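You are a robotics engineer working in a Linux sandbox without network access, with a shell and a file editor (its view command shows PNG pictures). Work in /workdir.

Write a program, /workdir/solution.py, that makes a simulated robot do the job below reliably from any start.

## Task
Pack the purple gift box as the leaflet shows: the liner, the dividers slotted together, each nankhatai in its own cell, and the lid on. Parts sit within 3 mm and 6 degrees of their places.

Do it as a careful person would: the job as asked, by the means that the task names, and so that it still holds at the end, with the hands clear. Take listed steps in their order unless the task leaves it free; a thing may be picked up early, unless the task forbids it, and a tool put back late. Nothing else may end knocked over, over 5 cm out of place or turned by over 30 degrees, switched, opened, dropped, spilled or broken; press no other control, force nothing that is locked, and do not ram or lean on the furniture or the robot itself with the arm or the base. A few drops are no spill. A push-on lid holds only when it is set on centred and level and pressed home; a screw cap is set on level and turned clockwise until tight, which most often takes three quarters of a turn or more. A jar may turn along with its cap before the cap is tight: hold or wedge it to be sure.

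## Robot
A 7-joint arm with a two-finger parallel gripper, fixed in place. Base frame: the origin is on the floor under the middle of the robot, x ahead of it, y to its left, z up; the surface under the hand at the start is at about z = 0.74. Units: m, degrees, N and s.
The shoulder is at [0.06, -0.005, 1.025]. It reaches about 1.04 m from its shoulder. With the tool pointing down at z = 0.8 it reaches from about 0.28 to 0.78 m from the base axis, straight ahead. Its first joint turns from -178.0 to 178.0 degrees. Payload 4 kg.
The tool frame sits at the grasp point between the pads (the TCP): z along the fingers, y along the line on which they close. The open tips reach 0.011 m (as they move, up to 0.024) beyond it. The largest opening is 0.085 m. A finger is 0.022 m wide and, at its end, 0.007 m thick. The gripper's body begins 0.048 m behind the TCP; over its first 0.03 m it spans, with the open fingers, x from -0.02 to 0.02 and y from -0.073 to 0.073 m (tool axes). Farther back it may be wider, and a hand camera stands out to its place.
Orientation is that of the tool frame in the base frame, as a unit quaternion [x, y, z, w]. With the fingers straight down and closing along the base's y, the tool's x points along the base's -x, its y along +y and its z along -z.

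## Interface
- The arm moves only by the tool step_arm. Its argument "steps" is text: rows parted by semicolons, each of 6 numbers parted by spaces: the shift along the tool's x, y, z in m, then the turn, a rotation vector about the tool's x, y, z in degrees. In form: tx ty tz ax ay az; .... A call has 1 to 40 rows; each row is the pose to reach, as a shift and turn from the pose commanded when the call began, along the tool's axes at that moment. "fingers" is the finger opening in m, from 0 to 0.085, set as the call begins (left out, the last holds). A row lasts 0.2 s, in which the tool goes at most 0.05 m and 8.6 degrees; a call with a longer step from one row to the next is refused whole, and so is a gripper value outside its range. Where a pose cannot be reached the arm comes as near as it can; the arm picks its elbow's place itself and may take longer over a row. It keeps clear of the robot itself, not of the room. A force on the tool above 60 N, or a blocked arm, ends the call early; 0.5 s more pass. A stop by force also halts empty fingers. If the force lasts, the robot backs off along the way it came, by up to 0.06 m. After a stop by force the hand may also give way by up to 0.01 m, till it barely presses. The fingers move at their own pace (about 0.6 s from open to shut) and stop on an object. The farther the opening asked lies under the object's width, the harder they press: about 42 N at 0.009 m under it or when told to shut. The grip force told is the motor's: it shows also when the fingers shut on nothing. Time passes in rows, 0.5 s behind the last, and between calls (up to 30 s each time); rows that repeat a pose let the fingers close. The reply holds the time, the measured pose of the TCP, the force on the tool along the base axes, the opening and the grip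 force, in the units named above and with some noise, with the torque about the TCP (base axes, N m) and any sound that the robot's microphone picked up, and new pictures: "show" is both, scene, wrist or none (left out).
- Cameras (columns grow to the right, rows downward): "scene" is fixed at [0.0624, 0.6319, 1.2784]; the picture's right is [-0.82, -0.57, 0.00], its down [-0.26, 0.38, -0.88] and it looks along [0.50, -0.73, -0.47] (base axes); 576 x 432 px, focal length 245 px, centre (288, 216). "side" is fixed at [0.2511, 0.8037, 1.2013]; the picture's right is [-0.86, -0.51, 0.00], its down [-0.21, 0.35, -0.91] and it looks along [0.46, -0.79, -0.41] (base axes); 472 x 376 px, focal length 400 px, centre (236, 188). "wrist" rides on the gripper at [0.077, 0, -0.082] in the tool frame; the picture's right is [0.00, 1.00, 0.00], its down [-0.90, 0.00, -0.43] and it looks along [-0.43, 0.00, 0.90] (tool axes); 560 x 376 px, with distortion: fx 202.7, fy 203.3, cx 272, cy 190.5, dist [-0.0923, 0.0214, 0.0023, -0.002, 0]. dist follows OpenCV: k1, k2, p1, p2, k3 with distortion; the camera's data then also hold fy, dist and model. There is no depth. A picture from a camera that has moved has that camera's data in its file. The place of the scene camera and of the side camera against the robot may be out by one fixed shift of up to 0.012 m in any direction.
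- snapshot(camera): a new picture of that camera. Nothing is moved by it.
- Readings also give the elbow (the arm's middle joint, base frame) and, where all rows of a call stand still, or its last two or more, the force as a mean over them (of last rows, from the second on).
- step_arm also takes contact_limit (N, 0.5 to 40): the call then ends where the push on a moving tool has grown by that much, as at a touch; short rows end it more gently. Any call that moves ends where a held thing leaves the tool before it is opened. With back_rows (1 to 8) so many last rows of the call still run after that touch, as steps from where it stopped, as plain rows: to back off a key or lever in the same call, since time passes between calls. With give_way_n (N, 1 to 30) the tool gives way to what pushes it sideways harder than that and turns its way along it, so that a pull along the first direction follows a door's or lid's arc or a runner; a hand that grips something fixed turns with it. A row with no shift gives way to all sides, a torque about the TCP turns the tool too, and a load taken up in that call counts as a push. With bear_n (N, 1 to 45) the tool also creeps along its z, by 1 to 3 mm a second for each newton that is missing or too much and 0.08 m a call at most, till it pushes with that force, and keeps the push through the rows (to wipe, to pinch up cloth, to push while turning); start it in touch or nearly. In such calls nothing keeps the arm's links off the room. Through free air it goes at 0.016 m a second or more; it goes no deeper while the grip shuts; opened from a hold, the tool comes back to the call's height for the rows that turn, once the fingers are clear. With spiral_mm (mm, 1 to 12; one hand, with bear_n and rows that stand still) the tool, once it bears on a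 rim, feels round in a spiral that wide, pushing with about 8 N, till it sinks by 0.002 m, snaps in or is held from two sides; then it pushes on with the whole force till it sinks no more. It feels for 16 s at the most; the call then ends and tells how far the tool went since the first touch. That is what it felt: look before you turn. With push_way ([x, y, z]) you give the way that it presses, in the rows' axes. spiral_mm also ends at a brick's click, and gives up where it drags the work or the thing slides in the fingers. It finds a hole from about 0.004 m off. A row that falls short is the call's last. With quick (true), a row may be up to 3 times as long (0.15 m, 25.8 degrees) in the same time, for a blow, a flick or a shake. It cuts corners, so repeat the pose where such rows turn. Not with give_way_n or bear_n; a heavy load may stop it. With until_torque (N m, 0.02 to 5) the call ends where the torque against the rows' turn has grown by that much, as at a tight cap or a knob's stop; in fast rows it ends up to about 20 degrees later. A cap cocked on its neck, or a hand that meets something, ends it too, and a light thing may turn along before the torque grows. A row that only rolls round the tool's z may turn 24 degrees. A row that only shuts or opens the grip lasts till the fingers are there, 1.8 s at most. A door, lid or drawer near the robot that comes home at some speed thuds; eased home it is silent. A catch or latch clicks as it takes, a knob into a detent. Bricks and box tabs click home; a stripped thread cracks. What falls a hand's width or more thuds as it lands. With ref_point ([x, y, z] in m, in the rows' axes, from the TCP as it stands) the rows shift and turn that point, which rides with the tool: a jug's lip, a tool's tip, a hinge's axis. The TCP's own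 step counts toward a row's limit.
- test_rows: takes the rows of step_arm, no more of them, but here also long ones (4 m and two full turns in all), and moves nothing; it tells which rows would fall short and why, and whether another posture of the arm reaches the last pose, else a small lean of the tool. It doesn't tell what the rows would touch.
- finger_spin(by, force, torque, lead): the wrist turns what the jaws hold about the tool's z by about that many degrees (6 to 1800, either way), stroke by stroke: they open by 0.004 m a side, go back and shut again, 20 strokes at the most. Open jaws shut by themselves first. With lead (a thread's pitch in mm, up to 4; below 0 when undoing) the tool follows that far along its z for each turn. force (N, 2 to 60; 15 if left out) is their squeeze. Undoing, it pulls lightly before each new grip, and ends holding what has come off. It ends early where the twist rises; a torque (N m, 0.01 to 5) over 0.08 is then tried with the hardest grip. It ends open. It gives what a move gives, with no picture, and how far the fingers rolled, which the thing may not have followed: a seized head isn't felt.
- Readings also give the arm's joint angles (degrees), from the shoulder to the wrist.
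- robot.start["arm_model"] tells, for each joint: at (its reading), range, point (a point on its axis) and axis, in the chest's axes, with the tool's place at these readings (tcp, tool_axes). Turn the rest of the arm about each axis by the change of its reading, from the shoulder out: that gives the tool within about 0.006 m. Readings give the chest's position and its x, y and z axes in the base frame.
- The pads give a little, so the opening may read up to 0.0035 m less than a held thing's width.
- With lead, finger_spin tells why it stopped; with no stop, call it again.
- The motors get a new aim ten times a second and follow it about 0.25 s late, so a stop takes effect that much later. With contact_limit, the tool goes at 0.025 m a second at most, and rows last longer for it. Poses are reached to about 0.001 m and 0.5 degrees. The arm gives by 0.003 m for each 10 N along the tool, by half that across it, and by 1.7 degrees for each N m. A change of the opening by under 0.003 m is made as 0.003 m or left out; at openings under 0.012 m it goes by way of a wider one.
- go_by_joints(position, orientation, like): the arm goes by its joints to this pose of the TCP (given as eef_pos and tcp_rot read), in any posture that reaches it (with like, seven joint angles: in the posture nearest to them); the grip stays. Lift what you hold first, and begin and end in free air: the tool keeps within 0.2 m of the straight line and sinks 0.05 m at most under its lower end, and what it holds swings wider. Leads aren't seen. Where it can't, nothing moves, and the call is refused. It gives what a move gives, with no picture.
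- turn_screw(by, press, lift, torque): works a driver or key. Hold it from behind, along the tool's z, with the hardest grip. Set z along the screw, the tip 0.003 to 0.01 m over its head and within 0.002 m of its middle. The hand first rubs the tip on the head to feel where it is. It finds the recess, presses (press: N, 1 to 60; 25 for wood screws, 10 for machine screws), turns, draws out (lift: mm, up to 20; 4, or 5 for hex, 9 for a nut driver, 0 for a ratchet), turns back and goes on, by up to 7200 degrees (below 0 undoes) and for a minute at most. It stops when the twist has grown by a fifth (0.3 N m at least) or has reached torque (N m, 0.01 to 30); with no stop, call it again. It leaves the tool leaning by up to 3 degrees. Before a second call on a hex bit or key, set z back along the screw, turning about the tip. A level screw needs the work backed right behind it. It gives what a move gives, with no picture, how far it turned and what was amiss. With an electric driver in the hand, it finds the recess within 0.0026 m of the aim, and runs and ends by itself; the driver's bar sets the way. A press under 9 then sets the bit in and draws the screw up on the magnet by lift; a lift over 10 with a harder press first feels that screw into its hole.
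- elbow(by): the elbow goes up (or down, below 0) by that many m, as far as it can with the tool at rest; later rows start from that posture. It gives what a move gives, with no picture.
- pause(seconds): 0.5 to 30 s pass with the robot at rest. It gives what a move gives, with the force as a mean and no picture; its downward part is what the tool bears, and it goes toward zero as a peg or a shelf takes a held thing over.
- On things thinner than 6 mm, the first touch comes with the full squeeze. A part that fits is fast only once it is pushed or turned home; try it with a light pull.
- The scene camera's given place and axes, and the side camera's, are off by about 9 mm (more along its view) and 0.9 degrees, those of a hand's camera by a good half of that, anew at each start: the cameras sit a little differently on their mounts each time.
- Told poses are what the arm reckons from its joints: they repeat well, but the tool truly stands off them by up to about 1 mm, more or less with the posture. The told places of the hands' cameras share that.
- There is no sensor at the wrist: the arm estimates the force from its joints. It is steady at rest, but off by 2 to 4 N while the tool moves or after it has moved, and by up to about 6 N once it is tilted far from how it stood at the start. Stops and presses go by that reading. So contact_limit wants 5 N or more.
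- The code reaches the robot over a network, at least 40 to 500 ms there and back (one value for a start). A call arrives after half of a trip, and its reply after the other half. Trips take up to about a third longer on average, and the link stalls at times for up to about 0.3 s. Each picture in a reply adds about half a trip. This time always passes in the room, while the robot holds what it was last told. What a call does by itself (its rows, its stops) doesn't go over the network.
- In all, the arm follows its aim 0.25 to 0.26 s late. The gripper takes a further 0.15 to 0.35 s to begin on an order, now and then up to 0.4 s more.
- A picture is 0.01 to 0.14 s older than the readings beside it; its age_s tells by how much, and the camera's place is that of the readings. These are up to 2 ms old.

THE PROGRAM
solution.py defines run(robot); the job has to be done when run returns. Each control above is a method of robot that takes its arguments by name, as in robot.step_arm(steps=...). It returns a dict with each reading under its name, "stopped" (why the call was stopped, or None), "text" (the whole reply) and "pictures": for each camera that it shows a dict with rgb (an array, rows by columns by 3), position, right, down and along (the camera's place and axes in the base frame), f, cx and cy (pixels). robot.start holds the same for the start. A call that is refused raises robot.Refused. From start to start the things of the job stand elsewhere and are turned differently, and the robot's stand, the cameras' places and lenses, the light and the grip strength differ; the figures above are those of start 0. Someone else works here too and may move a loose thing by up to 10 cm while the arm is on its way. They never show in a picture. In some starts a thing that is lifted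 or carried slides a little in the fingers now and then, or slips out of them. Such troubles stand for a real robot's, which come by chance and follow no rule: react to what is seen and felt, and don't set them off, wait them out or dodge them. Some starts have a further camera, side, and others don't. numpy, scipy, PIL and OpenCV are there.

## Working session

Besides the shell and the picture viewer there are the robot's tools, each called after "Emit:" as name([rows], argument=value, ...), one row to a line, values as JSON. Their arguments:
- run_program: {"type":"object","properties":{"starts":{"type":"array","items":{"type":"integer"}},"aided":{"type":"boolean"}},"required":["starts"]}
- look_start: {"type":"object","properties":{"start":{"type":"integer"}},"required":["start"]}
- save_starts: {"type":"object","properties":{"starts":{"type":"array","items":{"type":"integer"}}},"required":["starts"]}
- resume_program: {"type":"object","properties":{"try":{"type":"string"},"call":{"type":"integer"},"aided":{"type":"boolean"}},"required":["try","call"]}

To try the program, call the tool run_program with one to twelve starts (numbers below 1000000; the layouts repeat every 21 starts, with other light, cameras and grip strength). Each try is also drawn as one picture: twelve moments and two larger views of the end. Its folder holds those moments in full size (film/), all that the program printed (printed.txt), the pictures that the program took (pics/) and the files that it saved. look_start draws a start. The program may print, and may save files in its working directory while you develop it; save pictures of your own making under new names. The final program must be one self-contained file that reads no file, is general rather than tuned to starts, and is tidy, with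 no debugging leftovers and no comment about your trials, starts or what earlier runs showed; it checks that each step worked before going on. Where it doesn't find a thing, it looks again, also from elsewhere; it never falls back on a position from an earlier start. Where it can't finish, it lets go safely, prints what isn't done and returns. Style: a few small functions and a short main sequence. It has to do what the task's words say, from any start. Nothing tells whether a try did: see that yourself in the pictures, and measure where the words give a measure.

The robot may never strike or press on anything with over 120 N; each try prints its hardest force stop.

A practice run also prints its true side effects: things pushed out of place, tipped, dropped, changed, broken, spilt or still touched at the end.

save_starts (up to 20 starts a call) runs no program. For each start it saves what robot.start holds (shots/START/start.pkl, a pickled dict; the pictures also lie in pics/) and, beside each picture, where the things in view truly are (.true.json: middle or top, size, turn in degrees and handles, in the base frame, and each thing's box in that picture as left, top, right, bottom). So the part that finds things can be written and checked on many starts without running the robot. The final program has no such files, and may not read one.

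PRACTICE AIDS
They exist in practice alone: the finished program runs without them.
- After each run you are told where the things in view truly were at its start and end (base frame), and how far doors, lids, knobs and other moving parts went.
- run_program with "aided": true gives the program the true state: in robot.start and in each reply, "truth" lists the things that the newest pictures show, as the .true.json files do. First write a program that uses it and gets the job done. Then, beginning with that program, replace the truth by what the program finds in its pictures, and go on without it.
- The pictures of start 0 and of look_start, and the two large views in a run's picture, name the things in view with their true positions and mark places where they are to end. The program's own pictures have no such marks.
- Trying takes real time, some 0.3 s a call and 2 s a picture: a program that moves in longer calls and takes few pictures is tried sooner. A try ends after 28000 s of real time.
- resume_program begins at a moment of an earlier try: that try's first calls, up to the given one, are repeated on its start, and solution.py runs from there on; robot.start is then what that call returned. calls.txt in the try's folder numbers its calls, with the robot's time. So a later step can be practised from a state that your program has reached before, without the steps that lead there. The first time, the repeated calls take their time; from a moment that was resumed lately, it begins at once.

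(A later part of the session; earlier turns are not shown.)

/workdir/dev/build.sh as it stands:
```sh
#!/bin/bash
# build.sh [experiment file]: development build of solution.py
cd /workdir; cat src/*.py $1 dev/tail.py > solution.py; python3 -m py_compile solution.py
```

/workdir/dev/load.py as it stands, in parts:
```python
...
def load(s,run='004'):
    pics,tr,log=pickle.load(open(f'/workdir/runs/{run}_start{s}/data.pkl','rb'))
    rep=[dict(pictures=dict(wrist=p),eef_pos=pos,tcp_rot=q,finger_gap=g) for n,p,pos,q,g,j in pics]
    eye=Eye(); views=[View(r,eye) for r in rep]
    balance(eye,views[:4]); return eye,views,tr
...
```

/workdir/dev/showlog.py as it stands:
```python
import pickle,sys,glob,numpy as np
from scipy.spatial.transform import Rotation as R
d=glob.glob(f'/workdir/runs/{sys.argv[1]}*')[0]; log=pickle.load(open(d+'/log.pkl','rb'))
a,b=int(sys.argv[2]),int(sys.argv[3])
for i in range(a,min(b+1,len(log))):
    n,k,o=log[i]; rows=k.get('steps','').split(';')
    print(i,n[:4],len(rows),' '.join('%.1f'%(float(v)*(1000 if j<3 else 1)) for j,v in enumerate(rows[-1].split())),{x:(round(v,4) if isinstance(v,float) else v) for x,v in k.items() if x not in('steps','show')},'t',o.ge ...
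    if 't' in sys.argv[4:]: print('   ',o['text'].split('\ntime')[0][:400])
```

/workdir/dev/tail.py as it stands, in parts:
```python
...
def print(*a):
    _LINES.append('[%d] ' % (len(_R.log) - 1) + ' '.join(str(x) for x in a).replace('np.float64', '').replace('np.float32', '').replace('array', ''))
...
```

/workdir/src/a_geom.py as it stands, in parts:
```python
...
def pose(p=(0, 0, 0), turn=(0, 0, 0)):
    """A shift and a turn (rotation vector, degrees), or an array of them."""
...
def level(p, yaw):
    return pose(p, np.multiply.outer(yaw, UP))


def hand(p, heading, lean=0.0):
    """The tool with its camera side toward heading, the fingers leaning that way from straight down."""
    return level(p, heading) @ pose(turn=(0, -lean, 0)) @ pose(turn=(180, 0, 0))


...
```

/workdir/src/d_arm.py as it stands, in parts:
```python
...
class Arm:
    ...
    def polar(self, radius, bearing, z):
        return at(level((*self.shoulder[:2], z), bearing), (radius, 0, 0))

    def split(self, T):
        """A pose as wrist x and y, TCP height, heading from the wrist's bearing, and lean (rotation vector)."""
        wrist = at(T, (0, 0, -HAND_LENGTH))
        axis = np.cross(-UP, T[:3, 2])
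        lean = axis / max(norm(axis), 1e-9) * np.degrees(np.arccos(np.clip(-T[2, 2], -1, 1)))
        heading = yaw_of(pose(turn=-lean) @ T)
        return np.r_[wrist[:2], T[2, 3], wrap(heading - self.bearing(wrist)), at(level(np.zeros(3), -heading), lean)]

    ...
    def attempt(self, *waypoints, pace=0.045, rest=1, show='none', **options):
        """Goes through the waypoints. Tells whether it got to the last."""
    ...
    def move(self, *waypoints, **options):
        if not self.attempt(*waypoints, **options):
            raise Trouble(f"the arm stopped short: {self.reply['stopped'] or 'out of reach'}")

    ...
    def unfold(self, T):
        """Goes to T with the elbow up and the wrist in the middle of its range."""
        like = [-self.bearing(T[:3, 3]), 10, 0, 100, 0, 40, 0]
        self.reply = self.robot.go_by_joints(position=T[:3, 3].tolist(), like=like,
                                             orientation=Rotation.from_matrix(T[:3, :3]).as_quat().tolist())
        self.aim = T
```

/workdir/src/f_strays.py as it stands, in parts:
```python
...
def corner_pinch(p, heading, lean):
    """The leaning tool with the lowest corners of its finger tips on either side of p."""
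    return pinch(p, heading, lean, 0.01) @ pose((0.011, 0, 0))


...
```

```bash
cd /workdir && python3 dev/showlog.py 028_start109 150 195 j | cut -c1-260; grep -n '^\[1[5-9][0-9]\]' runs/028_start109/notes.txt | cut -c1-250
```

```text
150 step 2 17.8 -34.9 5.6 4.6 -0.1 -14.4 {'fingers': 0.012} t 319.6 [0.5523, -0.1075, 0.8464] F [-0.5, 0.7, 1.3] gap 0.012 0.1  [7.7, 33.5, 17.5, 106.5, 7.1, 29.0, -51.9]
151 step 3 0.0 0.0 0.0 -0.0 -0.0 -0.0 {} t 320.7 [0.5522, -0.1075, 0.8463] F [-0.5, 0.8, 1.2] gap 0.012 0.0  [7.7, 33.5, 17.5, 106.5, 7.1, 29.0, -51.9]
152 step 5 0.0 0.0 -0.0 -0.0 -0.0 0.0 {'fingers': 0.024} t 322.7 [0.5522, -0.1075, 0.8463] F [-0.7, 0.7, 1.3] gap 0.024 0.2  [7.7, 33.5, 17.5, 106.5, 7.1, 29.0, -51.9]
153 step 2 0.0 -0.0 0.0 0.0 0.0 0.0 {} t 323.7 [0.5522, -0.1075, 0.8463] F [-0.5, 0.7, 1.5] gap 0.024 0.1  [7.7, 33.5, 17.5, 106.5, 7.1, 29.0, -51.9]
154 step 8 18.6 -50.1 -23.3 14.3 2.0 -41.1 {'fingers': 0.085} t 325.8 [0.5984, -0.0852, 0.8734] F [-0.6, -0.4, 1.5] gap 0.0852 0.3  [-15.2, 31.5, -8.7, 103.5, 10.6, 25.8, -8.6]
155 step 3 -28.8 30.3 14.8 -1.1 0.0 3.1 {'fingers': 0.085} t 327.1 [0.5722, -0.1116, 0.8495] F [0.5, 0.1, 1.7] gap 0.0852 0.0  [-17.4, 31.8, -6.9, 108.9, 10.6, 19.8, -9.0]
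156 step 5 -65.3 -63.1 -23.9 2.7 0.0 -7.4 {'fingers': 0.085} t 328.7 [0.5171, -0.0355, 0.8504] F [0.3, 0.9, 1.6] gap 0.0852 0.1  [-9.5, 25.8, -6.4, 121.2, 12.3, 13.5, -11.3]
157 step 5 -73.8 53.0 -26.7 -2.2 -7.7 7.5 {'fingers': 0.085} t 330.3 [0.4354, -0.0832, 0.8501] F [1.4, 1.7, 1.1] gap 0.0852 0.0  [-20.1, 21.3, -8.8, 126.5, 8.4, 20.3, -7.0]
158 step 5 68.7 63.2 14.9 -2.3 7.7 7.6 {'fingers': 0.085} t 331.9 [0.4913, -0.1599, 0.8498] F [-2.1, -0.6, 0.6] gap 0.0852 0.0  [-25.2, 26.0, -5.6, 120.9, 8.1, 13.5, -6.4]
159 step 10 -13.9 -55.8 39.1 -22.8 25.2 42.4 {'fingers': 0.034} t 335.6 [0.5099, -0.1074, 0.8084] F [-1.7, -0.9, 3.2] gap 0.0336 0.0  [52.6, 58.4, 58.3, 124.5, -23.3, 5.2, -62.2]
160 step 2 -12.7 1.5 12.6 0.1 -0.0 -0.1 {} t 336.6 [0.5105, -0.1071, 0.7897] F [-0.1, -0.8, 1.3] gap 0.0336 0.0  [51.4, 60.6, 55.7, 124.3, -24.6, 3.2, -63.1]
161 step 2 -11.2 1.2 11.1 0.0 -0.0 0.0 {'contact_limit': 10} t 338.0 [0.5097, -0.1076, 0.7743] F [0.4, -0.3, 1.5] gap 0.0336 0.1  [50.3, 62.3, 53.6, 124.2, -25.5, 1.3, -63.7]
162 step 5 0.0 0.0 0.0 0.0 -0.0 -0.0 {'fingers': 0.0155} t 339.9 [0.5097, -0.1075, 0.7743] F [0.4, -0.3, 1.5] gap 0.018 7.7  [50.3, 62.3, 53.6, 124.2, -25.5, 1.3, -63.7]
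163 step 4 21.2 -2.0 -21.1 -0.0 -0.0 -0.0 {} t 341.3 [0.5094, -0.1073, 0.8044] F [0.0, -0.4, 0.2] gap 0.018 7.3  [52.4, 58.8, 57.7, 124.6, -23.9, 4.7, -62.1]
164 step 9 245.9 122.6 32.2 -20.6 -2.2 16.3 {} t 343.6 [0.4642, -0.3401, 0.9476] F [0.5, -2.5, 0.4] gap 0.018 8.1  [25.0, 46.8, 71.7, 105.4, -13.1, 33.2, -53.7]
165 step 24 54.6 -99.4 56.6 -13.3 90.0 -100.0 {} t 348.6 [0.5587, -0.4292, 0.9504] F [-1.3, 0.4, 0.0] gap 0.018 7.1 stopped in row 23: the arm was blocked (forearm on something outside); the commanded pose is now the measured one [13.2, 117.0, 87.5, 121.1, -32
166 step 3 -0.0 0.0 0.0 0.0 -0.0 0.0 {} t 349.8 [0.5586, -0.4294, 0.9504] F [-1.4, 0.3, 0.1] gap 0.018 7.7  [13.2, 117.0, 87.5, 121.1, -32.4, -61.4, 3.7]
167 step 23 24.3 -124.7 -160.2 13.3 -86.9 99.3 {} t 355.0 [0.4638, -0.3408, 0.7919] F [1.1, -1.3, 1.1] gap 0.018 7.2  [17.7, 61.9, 57.3, 110.6, -26.6, 15.0, -53.4]
168 step 6 -16.8 -0.2 18.3 -0.0 -0.1 0.1 {'contact_limit': 6} t 356.7 [0.4643, -0.3402, 0.7667] F [0.8, -1.0, 0.1] gap 0.018 6.8  [16.6, 64.5, 54.8, 110.3, -28.0, 12.6, -54.2]
169 step 5 0.0 -0.0 -0.0 -0.0 0.0 0.0 {'fingers': 0.03} t 358.7 [0.4644, -0.34, 0.7676] F [0.0, -0.9, 0.2] gap 0.0305 0.0  [16.8, 64.7, 55.2, 110.0, -28.1, 13.4, -54.6]
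170 step 5 42.3 0.0 -46.9 -0.0 -0.0 -0.0 {} t 360.2 [0.4637, -0.3401, 0.831] F [0.8, -0.3, -0.5] gap 0.0305 0.1  [19.7, 58.1, 61.5, 110.3, -24.4, 19.4, -52.5]
171 step 13 -165.2 -120.3 -207.1 43.8 -17.9 -72.8 {'fingers': 0.085} t 363.4 [0.597, -0.0855, 0.8745] F [-0.4, 1.7, 1.5] gap 0.0852 0.1  [-7.2, 30.5, 3.3, 104.4, -5.5, 25.0, 5.9]
172 step 9 -80.5 281.7 -4.1 -10.7 -0.0 29.1 {'fingers': 0.085} t 365.9 [0.48, -0.3528, 0.8501] F [1.2, 1.5, 1.1] gap 0.0852 0.3  [-35.5, 33.6, 7.1, 104.8, -11.6, 22.2, 11.4]
173 step 5 -65.4 -63.5 -23.8 2.6 -0.0 -7.1 {'fingers': 0.085} t 367.5 [0.4663, -0.2599, 0.85] F [-0.1, -0.4, 1.1] gap 0.0852 0.1  [-29.3, 27.6, 5.0, 117.3, -10.6, 15.5, 10.9]
174 step 5 -73.4 53.5 -26.7 -2.3 -5.1 7.2 {'fingers': 0.085} t 369.0 [0.372, -0.2638, 0.8501] F [-0.7, 0.8, 0.8] gap 0.0852 0.0  [-35.1, 22.3, 7.2, 125.2, -10.7, 18.1, 11.8]
175 step 5 68.0 63.4 18.1 -2.3 5.1 7.3 {'fingers': 0.085} t 370.6 [0.3866, -0.3582, 0.85] F [0.9, 1.5, 1.0] gap 0.0852 0.1  [-42.9, 27.8, 6.8, 116.9, -13.3, 15.9, 13.5]
176 step 10 20.3 -69.0 63.0 -23.7 21.0 39.5 {'fingers': 0.034} t 374.4 [0.4644, -0.3399, 0.7978] F [-0.5, -0.9, 1.6] gap 0.0343 0.1  [19.4, 63.2, 61.0, 110.5, -36.3, 17.5, -44.3]
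177 step 2 -12.0 0.1 13.4 0.1 0.0 -0.0 {} t 375.4 [0.4646, -0.3401, 0.7796] F [0.8, -1.5, 1.4] gap 0.0343 0.1  [18.4, 64.8, 58.8, 110.4, -37.4, 15.6, -44.7]
178 step 2 -10.7 0.1 11.9 0.0 0.0 0.0 {'contact_limit': 10} t 376.8 [0.4643, -0.341, 0.7645] F [0.0, -1.2, 3.8] gap 0.0341 0.1  [17.6, 66.3, 57.1, 110.2, -38.3, 13.9, -45.1]
179 step 5 -0.0 0.0 -0.0 0.0 0.0 0.0 {'fingers': 0.0155} t 379.0 [0.4639, -0.3407, 0.765] F [-0.3, -1.6, 5.6] gap 0.018 8.8  [17.9, 66.5, 57.4, 110.3, -38.4, 13.9, -45.3]
180 step 4 20.2 -0.0 -22.2 0.0 -0.0 0.0 {} t 380.3 [0.4642, -0.3402, 0.7937] F [1.1, -1.0, 1.4] gap 0.0173 5.1  [19.2, 63.6, 60.5, 110.6, -36.5, 16.8, -44.6]
181 step 6 102.8 -0.6 -114.0 -0.2 -0.2 0.1 {} t 382.1 [0.4644, -0.3398, 0.9471] F [1.2, -0.9, 0.4] gap 0.0168 4.1  [27.0, 51.5, 78.4, 105.6, -25.5, 35.2, -42.5]
182 step 24 54.8 -99.3 56.6 -13.3 89.9 -100.0 {} t 387.4 [0.5601, -0.4235, 0.9414] F [-0.5, -0.3, -0.1] gap 0.0163 2.6  [10.9, 109.6, 77.7, 120.3, -37.0, -71.6, 16.8]
183 step 5 -0.0 0.0 0.0 -0.0 0.0 -0.0 {'fingers': 0.024} t 389.2 [0.5601, -0.4235, 0.9414] F [-0.4, -0.3, -0.2] gap 0.024 0.1  [10.9, 109.6, 77.7, 120.3, -37.0, -71.6, 16.8]
184 step 5 0.0 0.0 0.0 -0.0 0.0 0.0 {'fingers': 0.0} t 391.1 [0.5601, -0.4235, 0.9414] F [-0.4, -0.3, -0.2] gap 0.0 31.0  [10.9, 109.6, 77.7, 120.3, -37.0, -71.6, 16.8]
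185 step 22 -5.7 34.2 -122.1 13.2 -89.9 99.9 {} t 396.1 [0.4645, -0.3397, 0.9479] F [-0.4, 0.3, 0.9] gap 0.0 30.6  [27.0, 51.4, 78.3, 105.4, -24.9, 35.4, -42.9]
186 step 5 0.0 0.0 0.0 -0.0 -0.0 0.0 {'fingers': 0.012} t 398.0 [0.4645, -0.3397, 0.9479] F [-0.3, 0.1, 1.0] gap 0.012 0.0  [27.0, 51.4, 78.3, 105.4, -24.9, 35.4, -42.9]
187 step 2 -0.0 0.0 0.0 -0.0 0.0 0.0 {} t 399.0 [0.4644, -0.3397, 0.9479] F [-0.4, 0.2, 1.0] gap 0.012 0.1  [27.0, 51.4, 78.3, 105.4, -24.9, 35.4, -42.9]
188 step 10 -56.6 -16.3 80.5 27.8 -20.4 -46.0 {'fingers': 0.085} t 401.5 [0.4798, -0.3529, 0.8496] F [-0.4, 0.3, 1.5] gap 0.0847 0.1  [-29.1, 34.0, 16.4, 105.4, -25.6, 23.2, 24.0]
189 step 5 -65.3 -63.6 -24.0 2.6 -0.1 -7.1 {'fingers': 0.085} t 403.1 [0.4667, -0.2589, 0.8509] F [-0.1, -0.7, 0.6] gap 0.0847 0.0  [-23.0, 27.7, 13.3, 117.5, -24.5, 16.8, 24.3]
190 step 5 -73.5 53.7 -26.5 -2.3 -5.1 7.2 {'fingers': 0.085} t 404.7 [0.3719, -0.2628, 0.85] F [1.6, 0.4, 0.0] gap 0.0847 0.1  [-26.9, 22.6, 17.5, 125.7, -23.0, 19.1, 23.4]
191 step 5 68.3 63.5 18.1 -2.3 5.1 7.2 {'fingers': 0.085} t 406.2 [0.3864, -0.3578, 0.85] F [0.8, 0.1, 1.5] gap 0.0847 0.0  [-36.4, 28.1, 15.5, 117.1, -26.6, 17.4, 26.0]
192 step 5 64.9 -63.0 23.5 2.3 0.1 -6.1 {'fingers': 0.085} t 409.1 [0.4793, -0.3653, 0.8498] F [0.6, 0.1, 1.5] gap 0.0847 0.1  [-30.3, 34.7, 16.2, 103.7, -24.3, 24.1, 22.4]
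193 step 5 -65.4 -63.6 -23.9 2.6 -0.0 -7.0 {'fingers': 0.085} t 410.6 [0.4675, -0.2716, 0.8505] F [1.5, -1.2, 2.5] gap 0.0847 0.0  [-24.2, 28.4, 13.3, 116.0, -23.1, 17.6, 22.7]
194 step 5 -73.4 53.8 -26.5 -2.3 -4.2 7.1 {'fingers': 0.085} t 412.2 [0.3725, -0.2733, 0.8496] F [-1.3, -1.2, 2.4] gap 0.0847 0.1  [-28.4, 23.0, 17.4, 125.3, -25.9, 18.5, 26.9]
195 step 5 67.9 63.7 19.0 -2.4 4.2 7.1 {'fingers': 0.085} t 413.8 [0.3853, -0.3683, 0.8494] F [-1.2, 1.0, 1.0] gap 0.0847 0.1  [-36.6, 28.9, 16.8, 115.7, -28.7, 18.6, 27.9]
103:[150] DROP 4 0.040
104:[150] TROUBLE short divider: dropped on purpose
105:[154]    track liner 1.00 [-0.257 -0.208 -0.   ] 0.00 0.0
106:[154]    placed 0.05 [-6.189 -0.111] -2.00 [  3.978   0.351 240.96 ]
107:[154] NOT DONE
108:[158]    strips [('0.25', ([ 0.669, -0.112,  0.758]), '-95 0'), ('0.84', ([ 0.517, -0.119,  0.754]), '113 5')]
109:[158]    notch 0.006 0.01
110:[158]    notch -0.006 1.04
111:[158]    stray grip 0 0.008 0 0 42 -1
112:[162]    edge gap 0.018 7.7 [0.4, -0.3, 1.5] [ 0.215  0.686 -3.985]
113:[165]    STOP stopped in row 23: the arm was blocked (forearm on something outside); the commanded pose is now the measured one |  [-1.3, 0.4, 0.0] [-0.97  -5.735  8.3  ]
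114:[165] TROUBLE short divider: the arm stopped short: stopped in row 23: the arm was blocked (forearm on something outside); the commanded pose is now the measured one
115:[171]    track liner 1.00 [ 0.018  0.033 -0.   ] -0.02 0.0
116:[171]    placed 0.07 [-6.628 -2.62 ] -4.54 [  6.092   1.257 242.348]
117:[171] NOT DONE
118:[175]    strips [('0.20', ([ 0.459, -0.352,  0.742]), '86 0'), ('0.82', ([ 0.464, -0.352,  0.742]), '-93 0')]
119:[175]    notch 0.006 0.54
120:[175]    notch -0.006 0.01
121:[175]    stray grip 0 0.008 0 0 42 -1
122:[179]    edge gap 0.018 8.8 [-0.3, -1.6, 5.6] [ 0.007  0.111 -4.   ]
123:[184]    toppled 0.0
124:[191]    strips [('0.10', ([ 0.348, -0.431,  0.744]), '89 2'), ('-0.01', ([ 0.339, -0.44 ,  0.742]), '87 4')]
125:[195]    strips [('0.07', ([ 0.349, -0.439,  0.749]), '91 7'), ('0.04', ([ 0.298, -0.415,  0.767]), '30 15')]
126:[199]    strips [('0.33', ([0.435, 0.015, 0.745]), '-179 0'), ('0.08', ([0.379, 0.044, 0.76 ]), '22 6')]
```

```bash
cd /workdir && cat dev/showlog.py dev/rl.py dev/sn.py dev/mk.py; ls runs/028_start109 runs/028_start109/film | head -40
```

```text
import pickle,sys,glob,numpy as np
from scipy.spatial.transform import Rotation as R
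d=glob.glob(f'/workdir/runs/{sys.argv[1]}*')[0]; log=pickle.load(open(d+'/log.pkl','rb'))
a,b=int(sys.argv[2]),int(sys.argv[3])
for i in range(a,min(b+1,len(log))):
    n,k,o=log[i]; rows=k.get('steps','').split(';')
    print(i,n[:4],len(rows),' '.join('%.1f'%(float(v)*(1000 if j<3 else 1)) for j,v in enumerate(rows[-1].split())),{x:(round(v,4) if isinstance(v,float) else v) for x,v in k.items() if x not in('steps','show')},'t',o.get('time'),o.get('eef_pos'),'F',o.get('wrist_force'),'gap',o.get('finger_gap'),o.get('finger_force'),o['stopped'] or '', o.get('joint angles') if 'j' in sys.argv[4:] else '')
    if 't' in sys.argv[4:]: print('   ',o['text'].split('\ntime')[0][:400])
import sys,glob,pickle,json,numpy as np,cv2
np.set_printoptions(precision=3,suppress=True,linewidth=200)
for f in sorted(glob.glob('/workdir/src/*.py')): exec(compile(open(f).read(),f,'exec'))
class Run:
    def __init__(s,name):
        s.d=sorted(glob.glob(f'/workdir/runs/{name}'))[-1]; s.log=pickle.load(open(s.d+'/log.pkl','rb'))
        calls=[i for i,l in enumerate(s.log) if 'wrist' in l[2]['pictures']]; s.files=dict(zip(calls,sorted(glob.glob(s.d+'/pics/*_wrist.png'))))
        try: s.fits=pickle.load(open(s.d+'/fits.pkl','rb'))
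        except Exception: s.fits=[]
        s.eye=Eye(); st=s.log[-1][2].get('state')
        if st: s.eye.__dict__.update(st['eye'])
    def view(s,i):
        o=dict(s.log[i][2]); p=dict(o['pictures']['wrist']); p['rgb']=cv2.imread(s.files[i])[...,::-1]; o['pictures']=dict(wrist=p); return View(o,s.eye)
    def where(s,i): st=s.log[min(i+1,len(s.log)-1)][2]['state']; return st.get('bench',st)['where']
    def bench(s,i):
        st=s.log[min(i+1,len(s.log)-1)][2]['state']
        class R: pass
        rob=R(); rob.start=dict(s.log[0][2]); arm=Arm(rob); arm.eye=s.eye; arm.reply=s.log[i][2]; arm.aim=arm.tool; b=Bench(arm); import copy; b.__dict__.update(copy.deepcopy(st['bench']))
        for c in st['cakes']: k=Cake(c['flavour'],c['p']); k.__dict__.update(c); b.cakes.append(k)
        return b
    def edges(s,es):
        out=[]
        for e in es: x=Edge.__new__(Edge); x.__dict__.update(e); out.append(x if 'slant' in e else Edge(x.points,x.along[0],x.across[0],x.channel,x.width,x.side[0]))
        return out
def canvas(v,k=2,gain=1.0): return cv2.resize(np.clip(v.raw[...,::-1]*gain,0,255).astype('u1'),None,fx=k,fy=k,interpolation=cv2.INTER_CUBIC)
def dots(im,uv,col,k=2,r=1):
    for p in np.reshape(uv,(-1,2)): cv2.circle(im,(int(round((p[0]+.5)*k-.5)),int(round((p[1]+.5)*k-.5))),r,col,-1)
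def overlay(im,v,T,edges,screens=(),k=2):
    for e in edges:
        h=find_edge(v,T,e,1.5,screens)
        if h:
            p,uv,n,ok,_=h; pr=v.project(at(T,p)); good=ok&(abs(np.sum((pr-uv)*n,1))<0.8)
            dots(im,pr[good],(0,255,0),k); dots(im,pr[~good],(0,0,255),k)
def sheet(ims,cols,out='/workdir/v/a.png'):
    ims=list(ims)
    while len(ims)%cols: ims.append(np.zeros_like(ims[0]))
    cv2.imwrite(out,np.vstack([np.hstack(ims[i:i+cols]) for i in range(0,len(ims),cols)]))
import sys,glob,re
for d in sorted(glob.glob(f'/workdir/runs/{sys.argv[1].replace("/","_start")}*')):
    print('#####',d[14:]); out=[]
    for l in open(d+'/notes.txt').read().replace('\n [',' [').split('\n')[:-1]:
        if 'on purpose' in l: continue
        if len(sys.argv)>2:
            if re.search(sys.argv[2],l): print(re.sub(r' +',' ',re.sub(r"; the commanded pose[^|]*\||['(),]",'',l.rstrip()))[:170])
            continue
        n=l[:l.index(']')+1]; x=re.findall(r'-?\d+\.?\d*(?:e-?\d+)?',l[len(n):])
        if '==' in l: out.append('\n'+n+l.split()[2][:5])
        elif 'strips' in l and len(x)==12:
            a=x[:6] if float(x[0])>float(x[6]) else x[6:]; out.append(f"{n}{'STAND' if a==x[:6] else 'LIE'}({a[0]}/{min(x[0],x[6])} z{a[3][2:]} t{a[5]})")
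        elif 'stray grip' in l: out.append('grip(%.0f %.1f %.0f d%.0f L%s)'%(*[float(v)*1e3 for v in x[:4]],x[4]))
        elif 'edge gap' in l: out.append('gap%.1f/%sN'%(float(x[0])*1e3,x[1]))
        elif 'toppled' in l: out.append('top%.1f'%(float(x[0])*1e3))
        elif 'drag' in l: out.append('DRAG(z%.0f %.0fmm)'%(float(x[2]),(float(x[3])**2+float(x[4])**2)**.5)+' %sN %.1f'%(x[9],float(x[10])))
        elif 'DROP' in l: out.append('drop')
        elif 'STOP' in l: out.append('stop')
        elif 'NOT DONE' in l: out.append('ND')
        elif re.search('TROUBLE|CRASH|Stopped',l): out.append(l.strip()[:330 if 'CRASH' in l else 90])
    print(' '.join(out).strip())
# mk.py RUN CALL experiment.py : builds solution.py with the state of that moment inlined (development only)
import sys,pickle,glob,base64,subprocess
d=glob.glob(f'/workdir/runs/{sys.argv[1]}')[0]; log=pickle.load(open(d+'/log.pkl','rb')); i=int(sys.argv[2])
st=dict(log[min(i+1,len(log)-1)][2]['state']); st['arm_model']=log[0][2].get('arm_model') or log[0][2]['state']['arm_model']
blob=base64.b64encode(pickle.dumps(st)).decode()
open('/tmp/exp.py','w').write(f'''
def restore(robot):
    import pickle,base64
    st=pickle.loads(base64.b64decode("{blob}"))
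    robot.start['arm_model']=st['arm_model']; robot.log[0][2]['arm_model']=st['arm_model']
    arm=Arm(robot); bench=Bench(arm); arm.eye.__dict__.update(st['eye']); bench.__dict__.update(st['bench']); arm.load=st['load']; arm.left_at=st.get('left_at',arm.aim)
    for c in st['cakes']: k=Cake(c['flavour'],c['p']); k.__dict__.update(c); bench.cakes.append(k)
    return arm,bench
'''+open(sys.argv[3]).read())
subprocess.run(['/workdir/dev/build.sh','/tmp/exp.py'])
runs/028_start109:
calls.txt
film
film.png
fits.pkl
log.pkl
notes.txt
pics
printed.txt
solution.py

runs/028_start109/film:
00_0s.png
01_28s.png
02_56s.png
03_80s.png
04_106s.png
05_132s.png
06_157s.png
07_196s.png
08_244s.png
09_307s.png
10_360s.png
11_439s.png
```

```bash
cd /workdir && cat > dev/elb.py <<'E'
import pickle,glob,sys,numpy as np
for d in sorted(glob.glob('/workdir/runs/%s*'%sys.argv[1])):
    try: log=pickle.load(open(d+'/log.pkl','rb'))
    except Exception: continue
    z=np.array([o['elbow'][2] for n,k,o in log]); J=np.array([o['joint angles'] for n,k,o in log])
    i=z.argmin()
    print(d[14:],len(log),'min elbow %.3f at %d'%(z[i],i),J[i],'n<1.15:',(z<1.15).sum(),'max|j3| %.0f'%abs(J[:,2]).max(),'max|j5| %.0f'%abs(J[:,4]).max(),'max|j7| %.0f'%abs(J[:,6]).max())
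E
python3 dev/elb.py 024; python3 dev/elb.py 027;  python3 dev/elb.py 028; python3 - <<'E'
import pickle
log=pickle.load(open('/workdir/runs/028_start109/log.pkl','rb'))
for k,v in log[0][2]['arm_model'].items(): print(k,v)
E
```

```text
024_start105 148 min elbow 1.168 at 50 [   7.8   70.1   -2.5   38.5   21.5   73.8 -100.7] n<1.15: 0 max|j3| 73 max|j5| 60 max|j7| 140
024_start107 74 min elbow 1.262 at 15 [-22.7  55.9 -16.5  72.2  24.1  47.3 -41.9] n<1.15: 0 max|j3| 61 max|j5| 59 max|j7| 148
024_start109 159 min elbow 1.167 at 48 [  24.2   69.9   24.3   61.8   24.    71.1 -116.7] n<1.15: 0 max|j3| 65 max|j5| 55 max|j7| 144
024_start114 84 min elbow 1.133 at 14 [ 14.8  75.4 -18.8  32.   31.   49.4 -26.1] n<1.15: 5 max|j3| 54 max|j5| 58 max|j7| 135
024_start119 50 min elbow 1.136 at 14 [-26.2  74.8  -4.8  30.1  16.6  53.6 -29.1] n<1.15: 4 max|j3| 69 max|j5| 44 max|j7| 134
024_start123 193 min elbow 1.143 at 21 [-30.3  73.9 -16.2  29.7  21.3  63.  -20.1] n<1.15: 6 max|j3| 53 max|j5| 52 max|j7| 156
027_start105 426 min elbow 1.032 at 379 [-53.6  89.9 -83.9  69.1  45.2  75.5  81.3] n<1.15: 42 max|j3| 86 max|j5| 59 max|j7| 140
027_start107 468 min elbow 1.232 at 116 [ 19.9  60.   34.4  92.3  15.7   2.3 -63.6] n<1.15: 0 max|j3| 61 max|j5| 59 max|j7| 148
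027_start109 558 min elbow 1.106 at 512 [ 23.6  78.   73.1 110.4 -72.3  28.9 -17. ] n<1.15: 53 max|j3| 80 max|j5| 72 max|j7| 144
027_start114 480 min elbow 1.079 at 411 [ 48.1  81.8  63.5  51.3 -67.8  33.1   1.9] n<1.15: 196 max|j3| 66 max|j5| 70 max|j7| 135
027_start119 299 min elbow 1.035 at 253 [ 19.5  87.8  56.  119.  -32.  -89.1  44.2] n<1.15: 55 max|j3| 64 max|j5| 52 max|j7| 134
027_start123 270 min elbow 0.973 at 195 [-63.9  97.8 -62.8 116.3  37.2 -82.6 -35.1] n<1.15: 9 max|j3| 63 max|j5| 52 max|j7| 156
028_start105 273 min elbow 1.074 at 44 [-50.5  84.2 -74.5  72.   36.3  67.4  84. ] n<1.15: 26 max|j3| 80 max|j5| 45 max|j7| 140
028_start107 282 min elbow 1.072 at 111 [-26.3  84.4 -81.   73.8  54.   82.9  90.1] n<1.15: 8 max|j3| 83 max|j5| 72 max|j7| 148
028_start109 210 min elbow 0.828 at 165 [ 13.2 117.   87.5 121.1 -32.3 -61.5   3.7] n<1.15: 15 max|j3| 93 max|j5| 70 max|j7| 144
028_start114 248 min elbow 0.916 at 100 [ 72.  104.1  72.9 120.3 -36.4 -76.4  23.1] n<1.15: 61 max|j3| 98 max|j5| 169 max|j7| 176
at [-29.91, 24.71, -64.8, 88.85, 22.52, 80.8, 143.52]
range [[-175.0, 175.0], [-126.0, 126.0], [-175.0, 175.0], [2.0, 145.0], [-175.0, 175.0], [-117.0, 117.0], [-175.0, 175.0]]
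point [[0.06, 0.0, -0.1284], [0.0573, -0.0047, 0.0], [0.1304, -0.054, 0.1911], [0.2034, -0.0929, 0.3847], [0.3656, 0.0344, 0.3538], [0.4496, 0.0968, 0.3369], [0.4495, 0.097, 0.1694]]
axis [[0.0, 0.0, 1.0], [0.4986, 0.8669, 0.0], [-0.3623, 0.2084, -0.9085], [-0.5002, 0.7789, 0.3782], [-0.7936, -0.5872, 0.1597], [-0.5948, 0.8039, 0.0002], [-0.0001, -0.0003, 1.0]]
slides [False, False, False, False, False, False, False]
tcp [0.4495, 0.097, 0.0274]
tool_axes [[-1.0, -0.0002, -0.0001], [-0.0002, 1.0, 0.0003], [0.0001, 0.0003, -1.0]]
```

```bash
cd /workdir && grep -n '^\[2[0-3][0-9]\]' runs/028_start114/notes.txt | cut -c1-230; python3 dev/showlog.py 028_start114 213 226 j t | cut -c1-330
```

```text
142:[202]    toppled 0.0019
143:[213]    strips [('0.80', ([0.862, 0.327, 0.757]), '-177 0'), ('0.16', ([0.862, 0.328, 0.758]), '3 0')]
144:[213]    notch 0 0.01
145:[213]    grip 56.8 [((0.699), ([-25.,  -0., -33.,   0.])), ((0.649), ([ 64.,   0., -33.,   0.]))]
146:[214]    take short divider 1.00 [-0.014 -0.145  0.   ] [0.862 0.328 0.74 ] -177.01860657201902
147:[217]    gap 0.0019 37.4
148:[217]    held 1.00 [ 0.421 -0.28   0.   ] [0.    0.    0.059]
149:[219]    STOP None |  [-1.0, 2.2, 1.0] [140.302 -35.093  28.1  ]
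150:[219] TROUBLE short divider: the arm stopped short: out of reach
151:[227]    track liner 1.00 [ 0.557  0.035 -0.   ] -0.09 0.0
152:[227]    placed 0.00 [0.65  0.023] -0.01 [ -3.474   6.448 236.332]
153:[227] NOT DONE
154:[231]    strips [('0.80', ([0.864, 0.328, 0.757]), '3 0'), ('0.17', ([0.863, 0.328, 0.758]), '-177 0')]
155:[231]    notch 0 0.01
156:[231]    grip 56.8 [((0.7), ([-25.,  -0., -33.,   0.])), ((0.649), ([ 64.,   0., -33.,   0.]))]
157:[232]    take short divider 1.00 [-0.363 -0.127  0.   ] [0.863 0.328 0.74 ] 2.8875431223882675
158:[235]    gap 0.0019 37.0
159:[235]    held 1.00 [ 0.106 -0.252 -0.   ] [ 0.    -0.    -0.154]
160:[237]    STOP None |  [0.3, 1.8, -0.2] [140.627 -33.973  28.9  ]
161:[237] TROUBLE short divider: the arm stopped short: out of reach
213 step 5 63.7 65.9 29.1 -2.3 9.5 4.1 {'fingers': 0.085} t 464.2 [0.8317, 0.2468, 0.85] F [-1.1, 1.9, -0.1] gap 0.0848 0.0  [0.4, 65.7, -45.9, 58.0, -117.3, -40.8, 146.8]
    time: 464.2
eef_pos: [0.8317, 0.2468, 0.85]
tcp_rot: [0.944, 0.152, 0.29, -0.046]
wrist_force: [-1.1, 1.9, -0.1]
mean force: [-0.62, 1.78, -0.13]
ft_torque: [-0.11, -0.12, -0.14]
finger_gap: 0.0848
finger_force: 0.0
joint angles: [0.4, 65.7, -45.9, 58.0, -117.3, -40.8, 146.8]
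elbow: [0.442, -0.0048, 1.202]
joints allow a turn about the tool's z of: [350.0, -30.0]
chest position: [-0.0001, -0.0001,
214 step 5 11.6 -69.5 61.8 -8.4 -1.1 12.7 {'fingers': 0.016} t 467.4 [0.852, 0.3269, 0.8053] F [-0.3, 1.6, 0.4] gap 0.016 0.1  [17.9, 75.9, -39.5, 34.6, -116.4, -52.1, 132.5]
    time: 467.4
eef_pos: [0.852, 0.3269, 0.8053]
tcp_rot: [0.958, 0.024, 0.284, -0.008]
wrist_force: [-0.3, 1.6, 0.4]
mean force: [0.12, 1.06, 0.08]
ft_torque: [-0.08, 0.06, -0.13]
finger_gap: 0.016
finger_force: 0.1
joint angles: [17.9, 75.9, -39.5, 34.6, -116.4, -52.1, 132.5]
elbow: [0.4501, 0.118, 1.1311]
joints allow a turn about the tool's z of: [320.0, -40.0]
chest position: [-0.0001, -0.0001, 1
215 step 2 -10.4 -0.1 15.9 0.0 -0.0 -0.0 {} t 468.8 [0.8514, 0.3274, 0.7866] F [0.2, 2.0, 1.1] gap 0.016 0.0  [17.9, 77.2, -39.0, 35.1, -115.6, -50.6, 131.3]
    time: 468.8
eef_pos: [0.8514, 0.3274, 0.7866]
tcp_rot: [0.958, 0.024, 0.284, -0.008]
wrist_force: [0.2, 2.0, 1.1]
ft_torque: [-0.16, 0.09, -0.09]
finger_gap: 0.016
finger_force: 0.0
joint angles: [17.9, 77.2, -39.0, 35.1, -115.6, -50.6, 131.3]
elbow: [0.452, 0.1189, 1.1219]
joints allow a turn about the tool's z of: [320.0, -40.0]
chest position: [-0.0001, -0.0001, 1.0248]
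chest axes: [[1.0, 0.0, 
216 step 2 -8.7 0.1 13.5 -0.0 -0.0 -0.0 {'contact_limit': 8} t 470.4 [0.8518, 0.3276, 0.7707] F [-1.3, 0.9, 0.5] gap 0.016 0.1  [18.4, 78.1, -36.5, 35.0, -117.2, -48.8, 131.0]
    time: 470.4
eef_pos: [0.8518, 0.3276, 0.7707]
tcp_rot: [0.958, 0.024, 0.284, -0.008]
wrist_force: [-1.3, 0.9, 0.5]
ft_torque: [0.06, -0.03, -0.02]
finger_gap: 0.016
finger_force: 0.1
joint angles: [18.4, 78.1, -36.5, 35.0, -117.2, -48.8, 131.0]
elbow: [0.4519, 0.123, 1.1148]
joints allow a turn about the tool's z of: [320.0, -40.0]
chest position: [-0.0001, -0.0001, 1.0248]
chest axes: [[1.0, 0.0,
217 step 6 0.0 0.0 0.0 -0.0 -0.0 0.0 {'fingers': 0.0} t 472.8 [0.8518, 0.3276, 0.7708] F [-1.2, 1.1, 0.4] gap 0.0019 37.4  [18.4, 78.1, -36.6, 35.0, -117.2, -48.8, 131.0]
    time: 472.8
eef_pos: [0.8518, 0.3276, 0.7708]
tcp_rot: [0.958, 0.024, 0.284, -0.008]
wrist_force: [-1.2, 1.1, 0.4]
mean force: [-1.24, 0.97, 0.43]
ft_torque: [0.04, -0.03, -0.03]
finger_gap: 0.0019
finger_force: 37.4
joint angles: [18.4, 78.1, -36.6, 35.0, -117.2, -48.8, 131.0]
elbow: [0.4519, 0.123, 1.1148]
joints allow a turn about the tool's z of: [320.0, -40.0]
chest position: [-0.0001, -0.000
218 step 4 16.3 -0.0 -25.2 0.0 -0.0 0.0 {} t 474.5 [0.8517, 0.3271, 0.8009] F [0.6, 2.2, -1.5] gap 0.0019 38.1  [18.2, 75.9, -37.8, 34.8, -117.8, -51.2, 132.4]
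    time: 474.5
eef_pos: [0.8517, 0.3271, 0.8009]
tcp_rot: [0.958, 0.024, 0.285, -0.008]
wrist_force: [0.6, 2.2, -1.5]
ft_torque: [-0.19, 0.04, -0.33]
finger_gap: 0.0019
finger_force: 38.1
joint angles: [18.2, 75.9, -37.8, 34.8, -117.8, -51.2, 132.4]
elbow: [0.4491, 0.1201, 1.1311]
joints allow a turn about the tool's z of: [320.0, -40.0]
chest position: [-0.0001, -0.0001, 1.0248]
chest axes: [[1.0, 0
219 step 16 -176.6 -160.8 -134.1 49.1 -0.1 -75.4 {} t 477.6 [0.763, 0.4413, 0.8449] F [-1.0, 2.2, 1.0] gap 0.0019 37.4  [9.8, 86.4, -97.2, 44.7, -85.1, -64.8, 175.7]
    time: 477.6
eef_pos: [0.763, 0.4413, 0.8449]
tcp_rot: [0.867, 0.41, 0.256, -0.121]
wrist_force: [-1.0, 2.2, 1.0]
ft_torque: [-0.11, -0.06, -0.03]
finger_gap: 0.0019
finger_force: 37.4
joint angles: [9.8, 86.4, -97.2, 44.7, -85.1, -64.8, 175.7]
elbow: [0.476, 0.0589, 1.0572]
out of reach, approached as far as the arm can: row 8 (row 8: joint 7 at its end (1 is at the shoulder); short by 0.006 m and
220 step 3 0.0 -0.0 0.0 0.0 -0.0 0.0 {} t 479.1 [0.7628, 0.4421, 0.8454] F [-0.5, 1.7, 0.6] gap 0.0019 37.6  [9.9, 86.4, -97.0, 44.6, -85.2, -64.8, 175.8]
    time: 479.1
eef_pos: [0.7628, 0.4421, 0.8454]
tcp_rot: [0.867, 0.411, 0.256, -0.121]
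wrist_force: [-0.5, 1.7, 0.6]
mean force: [-0.55, 1.57, 0.71]
ft_torque: [-0.05, -0.02, 0.03]
finger_gap: 0.0019
finger_force: 37.6
joint angles: [9.9, 86.4, -97.0, 44.6, -85.2, -64.8, 175.8]
elbow: [0.475, 0.059, 1.0579]
joints allow a turn about the tool's z of: [350.0, 0.0]
chest position: [-0.0001, -0.0001, 1.
221 step 10 -52.2 142.4 24.9 -25.9 0.2 40.1 {} t 482.0 [0.8532, 0.3283, 0.7962] F [0.8, 1.0, 1.8] gap 0.0019 37.9  [13.8, 87.4, -85.5, 33.4, -70.8, -66.7, 130.5]
    time: 482.0
eef_pos: [0.8532, 0.3283, 0.7962]
tcp_rot: [0.958, 0.022, 0.285, -0.008]
wrist_force: [0.8, 1.0, 1.8]
ft_torque: [-0.08, 0.21, 0.03]
finger_gap: 0.0019
finger_force: 37.9
joint angles: [13.8, 87.4, -85.5, 33.4, -70.8, -66.7, 130.5]
elbow: [0.4711, 0.0891, 1.05]
joints allow a turn about the tool's z of: [310.0, -40.0]
chest position: [-0.0001, -0.0001, 1.0248]
chest axes: [[1.0, -0.000
222 step 7 -13.6 0.2 21.1 0.0 -0.0 -0.1 {'contact_limit': 6} t 484.1 [0.8532, 0.3278, 0.771] F [-0.6, 0.7, 1.9] gap 0.0019 38.2  [13.6, 89.2, -84.5, 33.9, -70.1, -64.8, 129.3]
    time: 484.1
eef_pos: [0.8532, 0.3278, 0.771]
tcp_rot: [0.958, 0.022, 0.285, -0.008]
wrist_force: [-0.6, 0.7, 1.9]
ft_torque: [-0.01, 0.1, 0.23]
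finger_gap: 0.0019
finger_force: 38.2
joint angles: [13.6, 89.2, -84.5, 33.9, -70.1, -64.8, 129.3]
elbow: [0.4718, 0.0879, 1.037]
joints allow a turn about the tool's z of: [310.0, -40.0]
chest position: [-0.0001, -0.0001, 1.0248]
chest axes: [[1.0, 0.0, 0
223 step 5 0.0 0.0 -0.0 0.0 -0.0 -0.0 {'fingers': 0.012} t 486.1 [0.8531, 0.3278, 0.771] F [-0.7, 0.9, 1.8] gap 0.0122 0.0  [13.6, 89.2, -84.5, 33.9, -70.1, -64.8, 129.3]
    time: 486.1
eef_pos: [0.8531, 0.3278, 0.771]
tcp_rot: [0.958, 0.022, 0.285, -0.008]
wrist_force: [-0.7, 0.9, 1.8]
mean force: [-0.54, 0.67, 1.9]
ft_torque: [-0.04, 0.07, 0.21]
finger_gap: 0.0122
finger_force: 0.0
joint angles: [13.6, 89.2, -84.5, 33.9, -70.1, -64.8, 129.3]
elbow: [0.4718, 0.0879, 1.037]
joints allow a turn about the tool's z of: [310.0, -40.0]
chest position: [-0.0001, -0.0001, 1.
224 step 5 -0.0 0.0 -0.0 0.0 0.0 0.0 {'fingers': 0.0} t 488.2 [0.8531, 0.3279, 0.771] F [-0.8, 0.8, 1.9] gap 0.0019 37.4  [13.6, 89.2, -84.5, 33.9, -70.1, -64.8, 129.3]
    time: 488.2
eef_pos: [0.8531, 0.3279, 0.771]
tcp_rot: [0.958, 0.022, 0.285, -0.008]
wrist_force: [-0.8, 0.8, 1.9]
mean force: [-0.54, 0.68, 1.91]
ft_torque: [-0.03, 0.06, 0.22]
finger_gap: 0.0019
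finger_force: 37.4
joint angles: [13.6, 89.2, -84.5, 33.9, -70.1, -64.8, 129.3]
elbow: [0.4718, 0.0879, 1.037]
joints allow a turn about the tool's z of: [310.0, -40.0]
chest position: [-0.0001, -0.0001, 
225 step 5 -0.0 0.0 0.0 0.0 -0.0 0.0 {'fingers': 0.0139} t 490.4 [0.8531, 0.3279, 0.771] F [-0.6, 0.7, 1.8] gap 0.0141 0.1  [13.6, 89.2, -84.5, 33.9, -70.1, -64.8, 129.3]
    time: 490.4
eef_pos: [0.8531, 0.3279, 0.771]
tcp_rot: [0.958, 0.022, 0.285, -0.008]
wrist_force: [-0.6, 0.7, 1.8]
mean force: [-0.53, 0.66, 1.91]
ft_torque: [-0.01, 0.07, 0.23]
finger_gap: 0.0141
finger_force: 0.1
joint angles: [13.6, 89.2, -84.5, 33.9, -70.1, -64.8, 129.3]
elbow: [0.4718, 0.0879, 1.037]
joints allow a turn about the tool's z of: [310.0, -40.0]
chest position: [-0.0001, -0.0001, 1
226 step 4 32.5 -0.1 -49.9 0.0 -0.0 -0.0 {} t 491.9 [0.8529, 0.3289, 0.8305] F [-0.5, 0.3, 0.9] gap 0.0141 0.0  [14.3, 84.5, -85.4, 32.0, -73.2, -68.6, 132.4]
    time: 491.9
eef_pos: [0.8529, 0.3289, 0.8305]
tcp_rot: [0.959, 0.023, 0.284, -0.009]
wrist_force: [-0.5, 0.3, 0.9]
ft_torque: [0.08, 0.08, -0.01]
finger_gap: 0.0141
finger_force: 0.0
joint angles: [14.3, 84.5, -85.4, 32.0, -73.2, -68.6, 132.4]
elbow: [0.4681, 0.093, 1.071]
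joints allow a turn about the tool's z of: [310.0, -40.0]
chest position: [-0.0001, -0.0001, 1.0248]
chest axes: [[1.0, 0.0, 0
```

```bash
cd /workdir && cat > dev/e8.py <<'E'
def run(robot):
    arm = Arm(robot)
    def J(tag): print(tag, arm.reply['joint angles'], 'elbow z', arm.reply['elbow'][2], 't', arm.reply['time'])
    arm.unfold(hand(arm.polar(0.43, 60, 1.1), 60, 32)); J('unfold')
    for radius, z, way, lean, b in ((0.68, 0.95, 1, 42, -40), (0.68, 0.95, -1, 28, -40), (0.66, 1.0, -1, 42, -40)):
        grip = corner_pinch((0, 0, 0), 90 - 90 * way, lean)
        T = pose(turn=(108, 0, 0)) @ grip
        T = level(arm.polar(radius, b, z), b - np.degrees(np.arctan2(T[1, 2], T[0, 2]))) @ T
        arm.move(hand(arm.polar(0.45, b, 1.0), b + 40, 42)); J('swung')
        P = hand(arm.polar(0.5, b, z), b + arm.split(T)[3])
        arm.move(P); J('P')
        before = arm.tool
        arm.reply = robot.elbow(by=0.3); J('elbow'); print(arm.reply['text'].split('time:')[0], arm.reply['stopped'], (arm.tool - before)[:3, 3] * 1e3)
        arm.reply = robot.elbow(by=0.3); J('elbow'); print(arm.reply['text'].split('time:')[0], arm.reply['stopped'])
        arm.attempt(T); J('T')
        arm.attempt(P); J('back')
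E
dev/build.sh dev/e8.py
```

```text
(no output)
```

Emit:
run_program(starts=[109])

```text
start 109: the program ran to its end; ended at 63 s after 19 calls; force stops 0; side effects: none; picture: runs/029_start109/film.png
truly, at the start (base frame, m): gift box middle [0.647, -0.092, 0.748], turned -95.0 degrees; gold liner middle [0.455, -0.398, 0.752], turned -88.0 degrees; long divider middle [0.503, -0.093, 0.755], turned -89.0 degrees; long divider middle [0.477, -0.093, 0.755], turned -89.0 degrees; short divider middle [0.451, -0.093, 0.755], turned -89.0 degrees; short divider middle [0.425, -0.094, 0.755], turned -89.0 degrees; short divider middle [0.399, -0.094, 0.755], turned -89.0 degrees; pistachio nankhatai middle [0.388, 0.09, 0.754], turned -96.0 degrees; pistachio nankhatai middle [0.491, 0.192, 0.758], turned -67.0 degrees; pistachio nankhatai middle [0.474, 0.292, 0.754], turned -31.0 degrees; pistachio nankhatai middle [0.675, 0.237, 0.758], turned -76.0 degrees; rose nankhatai middle [0.415, 0.194, 0.754], turned 169.0 degrees; rose nankhatai middle [0.552, 0.16, 0.758], turned -90.0 degrees; rose nankhatai middle [0.54, 0.36, 0.754], turned 99.0 degrees; rose nankhatai middle [0.877, 0.29, 0.754], turned -49.0 degrees; cocoa nankhatai middle [0.48, 0.11, 0.758], turned -4.0 degrees
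truly, at the end (base frame, m): gift box middle [0.647, -0.092, 0.748], turned -95.0 degrees; gold liner middle [0.455, -0.398, 0.752], turned -88.0 degrees; long divider middle [0.503, -0.093, 0.755], turned -89.0 degrees; long divider middle [0.477, -0.093, 0.755], turned -89.0 degrees; short divider middle [0.451, -0.093, 0.755], turned -89.0 degrees; short divider middle [0.425, -0.094, 0.755], turned -89.0 degrees; short divider middle [0.399, -0.094, 0.755], turned -89.0 degrees; pistachio nankhatai middle [0.388, 0.09, 0.754], turned -96.0 degrees; pistachio nankhatai middle [0.491, 0.192, 0.758], turned -67.0 degrees; pistachio nankhatai middle [0.474, 0.292, 0.754], turned -31.0 degrees; pistachio nankhatai middle [0.675, 0.237, 0.758], turned -76.0 degrees; rose nankhatai middle [0.415, 0.194, 0.754], turned 169.0 degrees; rose nankhatai middle [0.552, 0.16, 0.758], turned -90.0 degrees; rose nankhatai middle [0.54, 0.36, 0.754], turned 99.0 degrees; rose nankhatai middle [0.877, 0.29, 0.754], turned -49.0 degrees; cocoa nankhatai middle [0.48, 0.11, 0.758], turned -4.0 degrees
```

```bash
cd /workdir && cat runs/029_start109/notes.txt | cut -c1-250
```

```text
[1] unfold [-4.9, -9.1, -54.4, 109.5, -16.6, 45.0, 17.2] elbow z 1.4389 t 7.1
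[2] swung [-24.8, 14.9, 49.8, 120.4, -66.4, 57.8, 114.4] elbow z 1.4302 t 12.2
[3] P [-0.4, 53.6, 85.4, 85.3, -53.5, 89.2, -56.8] elbow z 1.27 t 16.8
[4] elbow [-26.3, 31.3, 23.4, 84.2, -13.1, 67.0, -88.9] elbow z 1.3829 t 19.6
[4]  None [-0.1 -0.4 -0.5]
[5] elbow [-26.2, 31.3, 23.5, 84.2, -13.1, 67.0, -88.8] elbow z 1.383 t 20.5
[5]  None
[6] T [-69.4, 77.2, -35.5, 117.3, 24.7, -100.5, -65.3] elbow z 1.1211 t 24.4
[7] back [-22.1, 32.2, 30.1, 84.3, -16.5, 67.9, -85.9] elbow z 1.3789 t 28.6
[8] swung [-113.9, 23.4, -63.2, 118.0, -28.4, 29.2, 79.7] elbow z 1.4128 t 33.2
[9] P [-64.1, 36.8, -40.6, 82.1, 24.5, 70.3, 78.1] elbow z 1.3639 t 35.9
[10] elbow [-55.7, 33.1, -25.0, 82.6, 14.5, 67.6, 86.0] elbow z 1.3791 t 37.4
[10]  None [0.1 0.2 0.4]
[11] elbow [-49.0, 31.5, -13.5, 82.8, 7.7, 66.7, 91.5] elbow z 1.3839 t 38.5
[11]  None
[12] T [-12.9, 76.4, 34.4, 117.6, -24.1, -103.9, 62.3] elbow z 1.1201 t 42.5
[13] back [-54.2, 32.4, -22.2, 83.0, 12.8, 66.8, 87.2] elbow z 1.3811 t 46.7
[14] swung [-90.6, 14.4, -30.2, 118.4, -50.5, 39.3, 99.9] elbow z 1.4332 t 49.5
[15] P [-55.5, 30.4, -24.8, 77.3, 12.6, 74.8, 90.9] elbow z 1.389 t 52.4
[16] elbow [-50.2, 29.1, -15.6, 77.6, 7.8, 74.0, 94.8] elbow z 1.393 t 53.6
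[16]  None [-0.2 -0.2 -0.1]
[17] elbow [-50.3, 29.1, -15.6, 77.7, 7.8, 74.0, 94.8] elbow z 1.3928 t 54.5
[17]  None
[18] T [-11.1, 67.7, 38.0, 126.0, -17.8, -102.1, 65.9] elbow z 1.1811 t 58.6
[19] back [-58.3, 31.4, -29.8, 76.9, 15.3, 75.7, 88.9] elbow z 1.386 t 63.2
```

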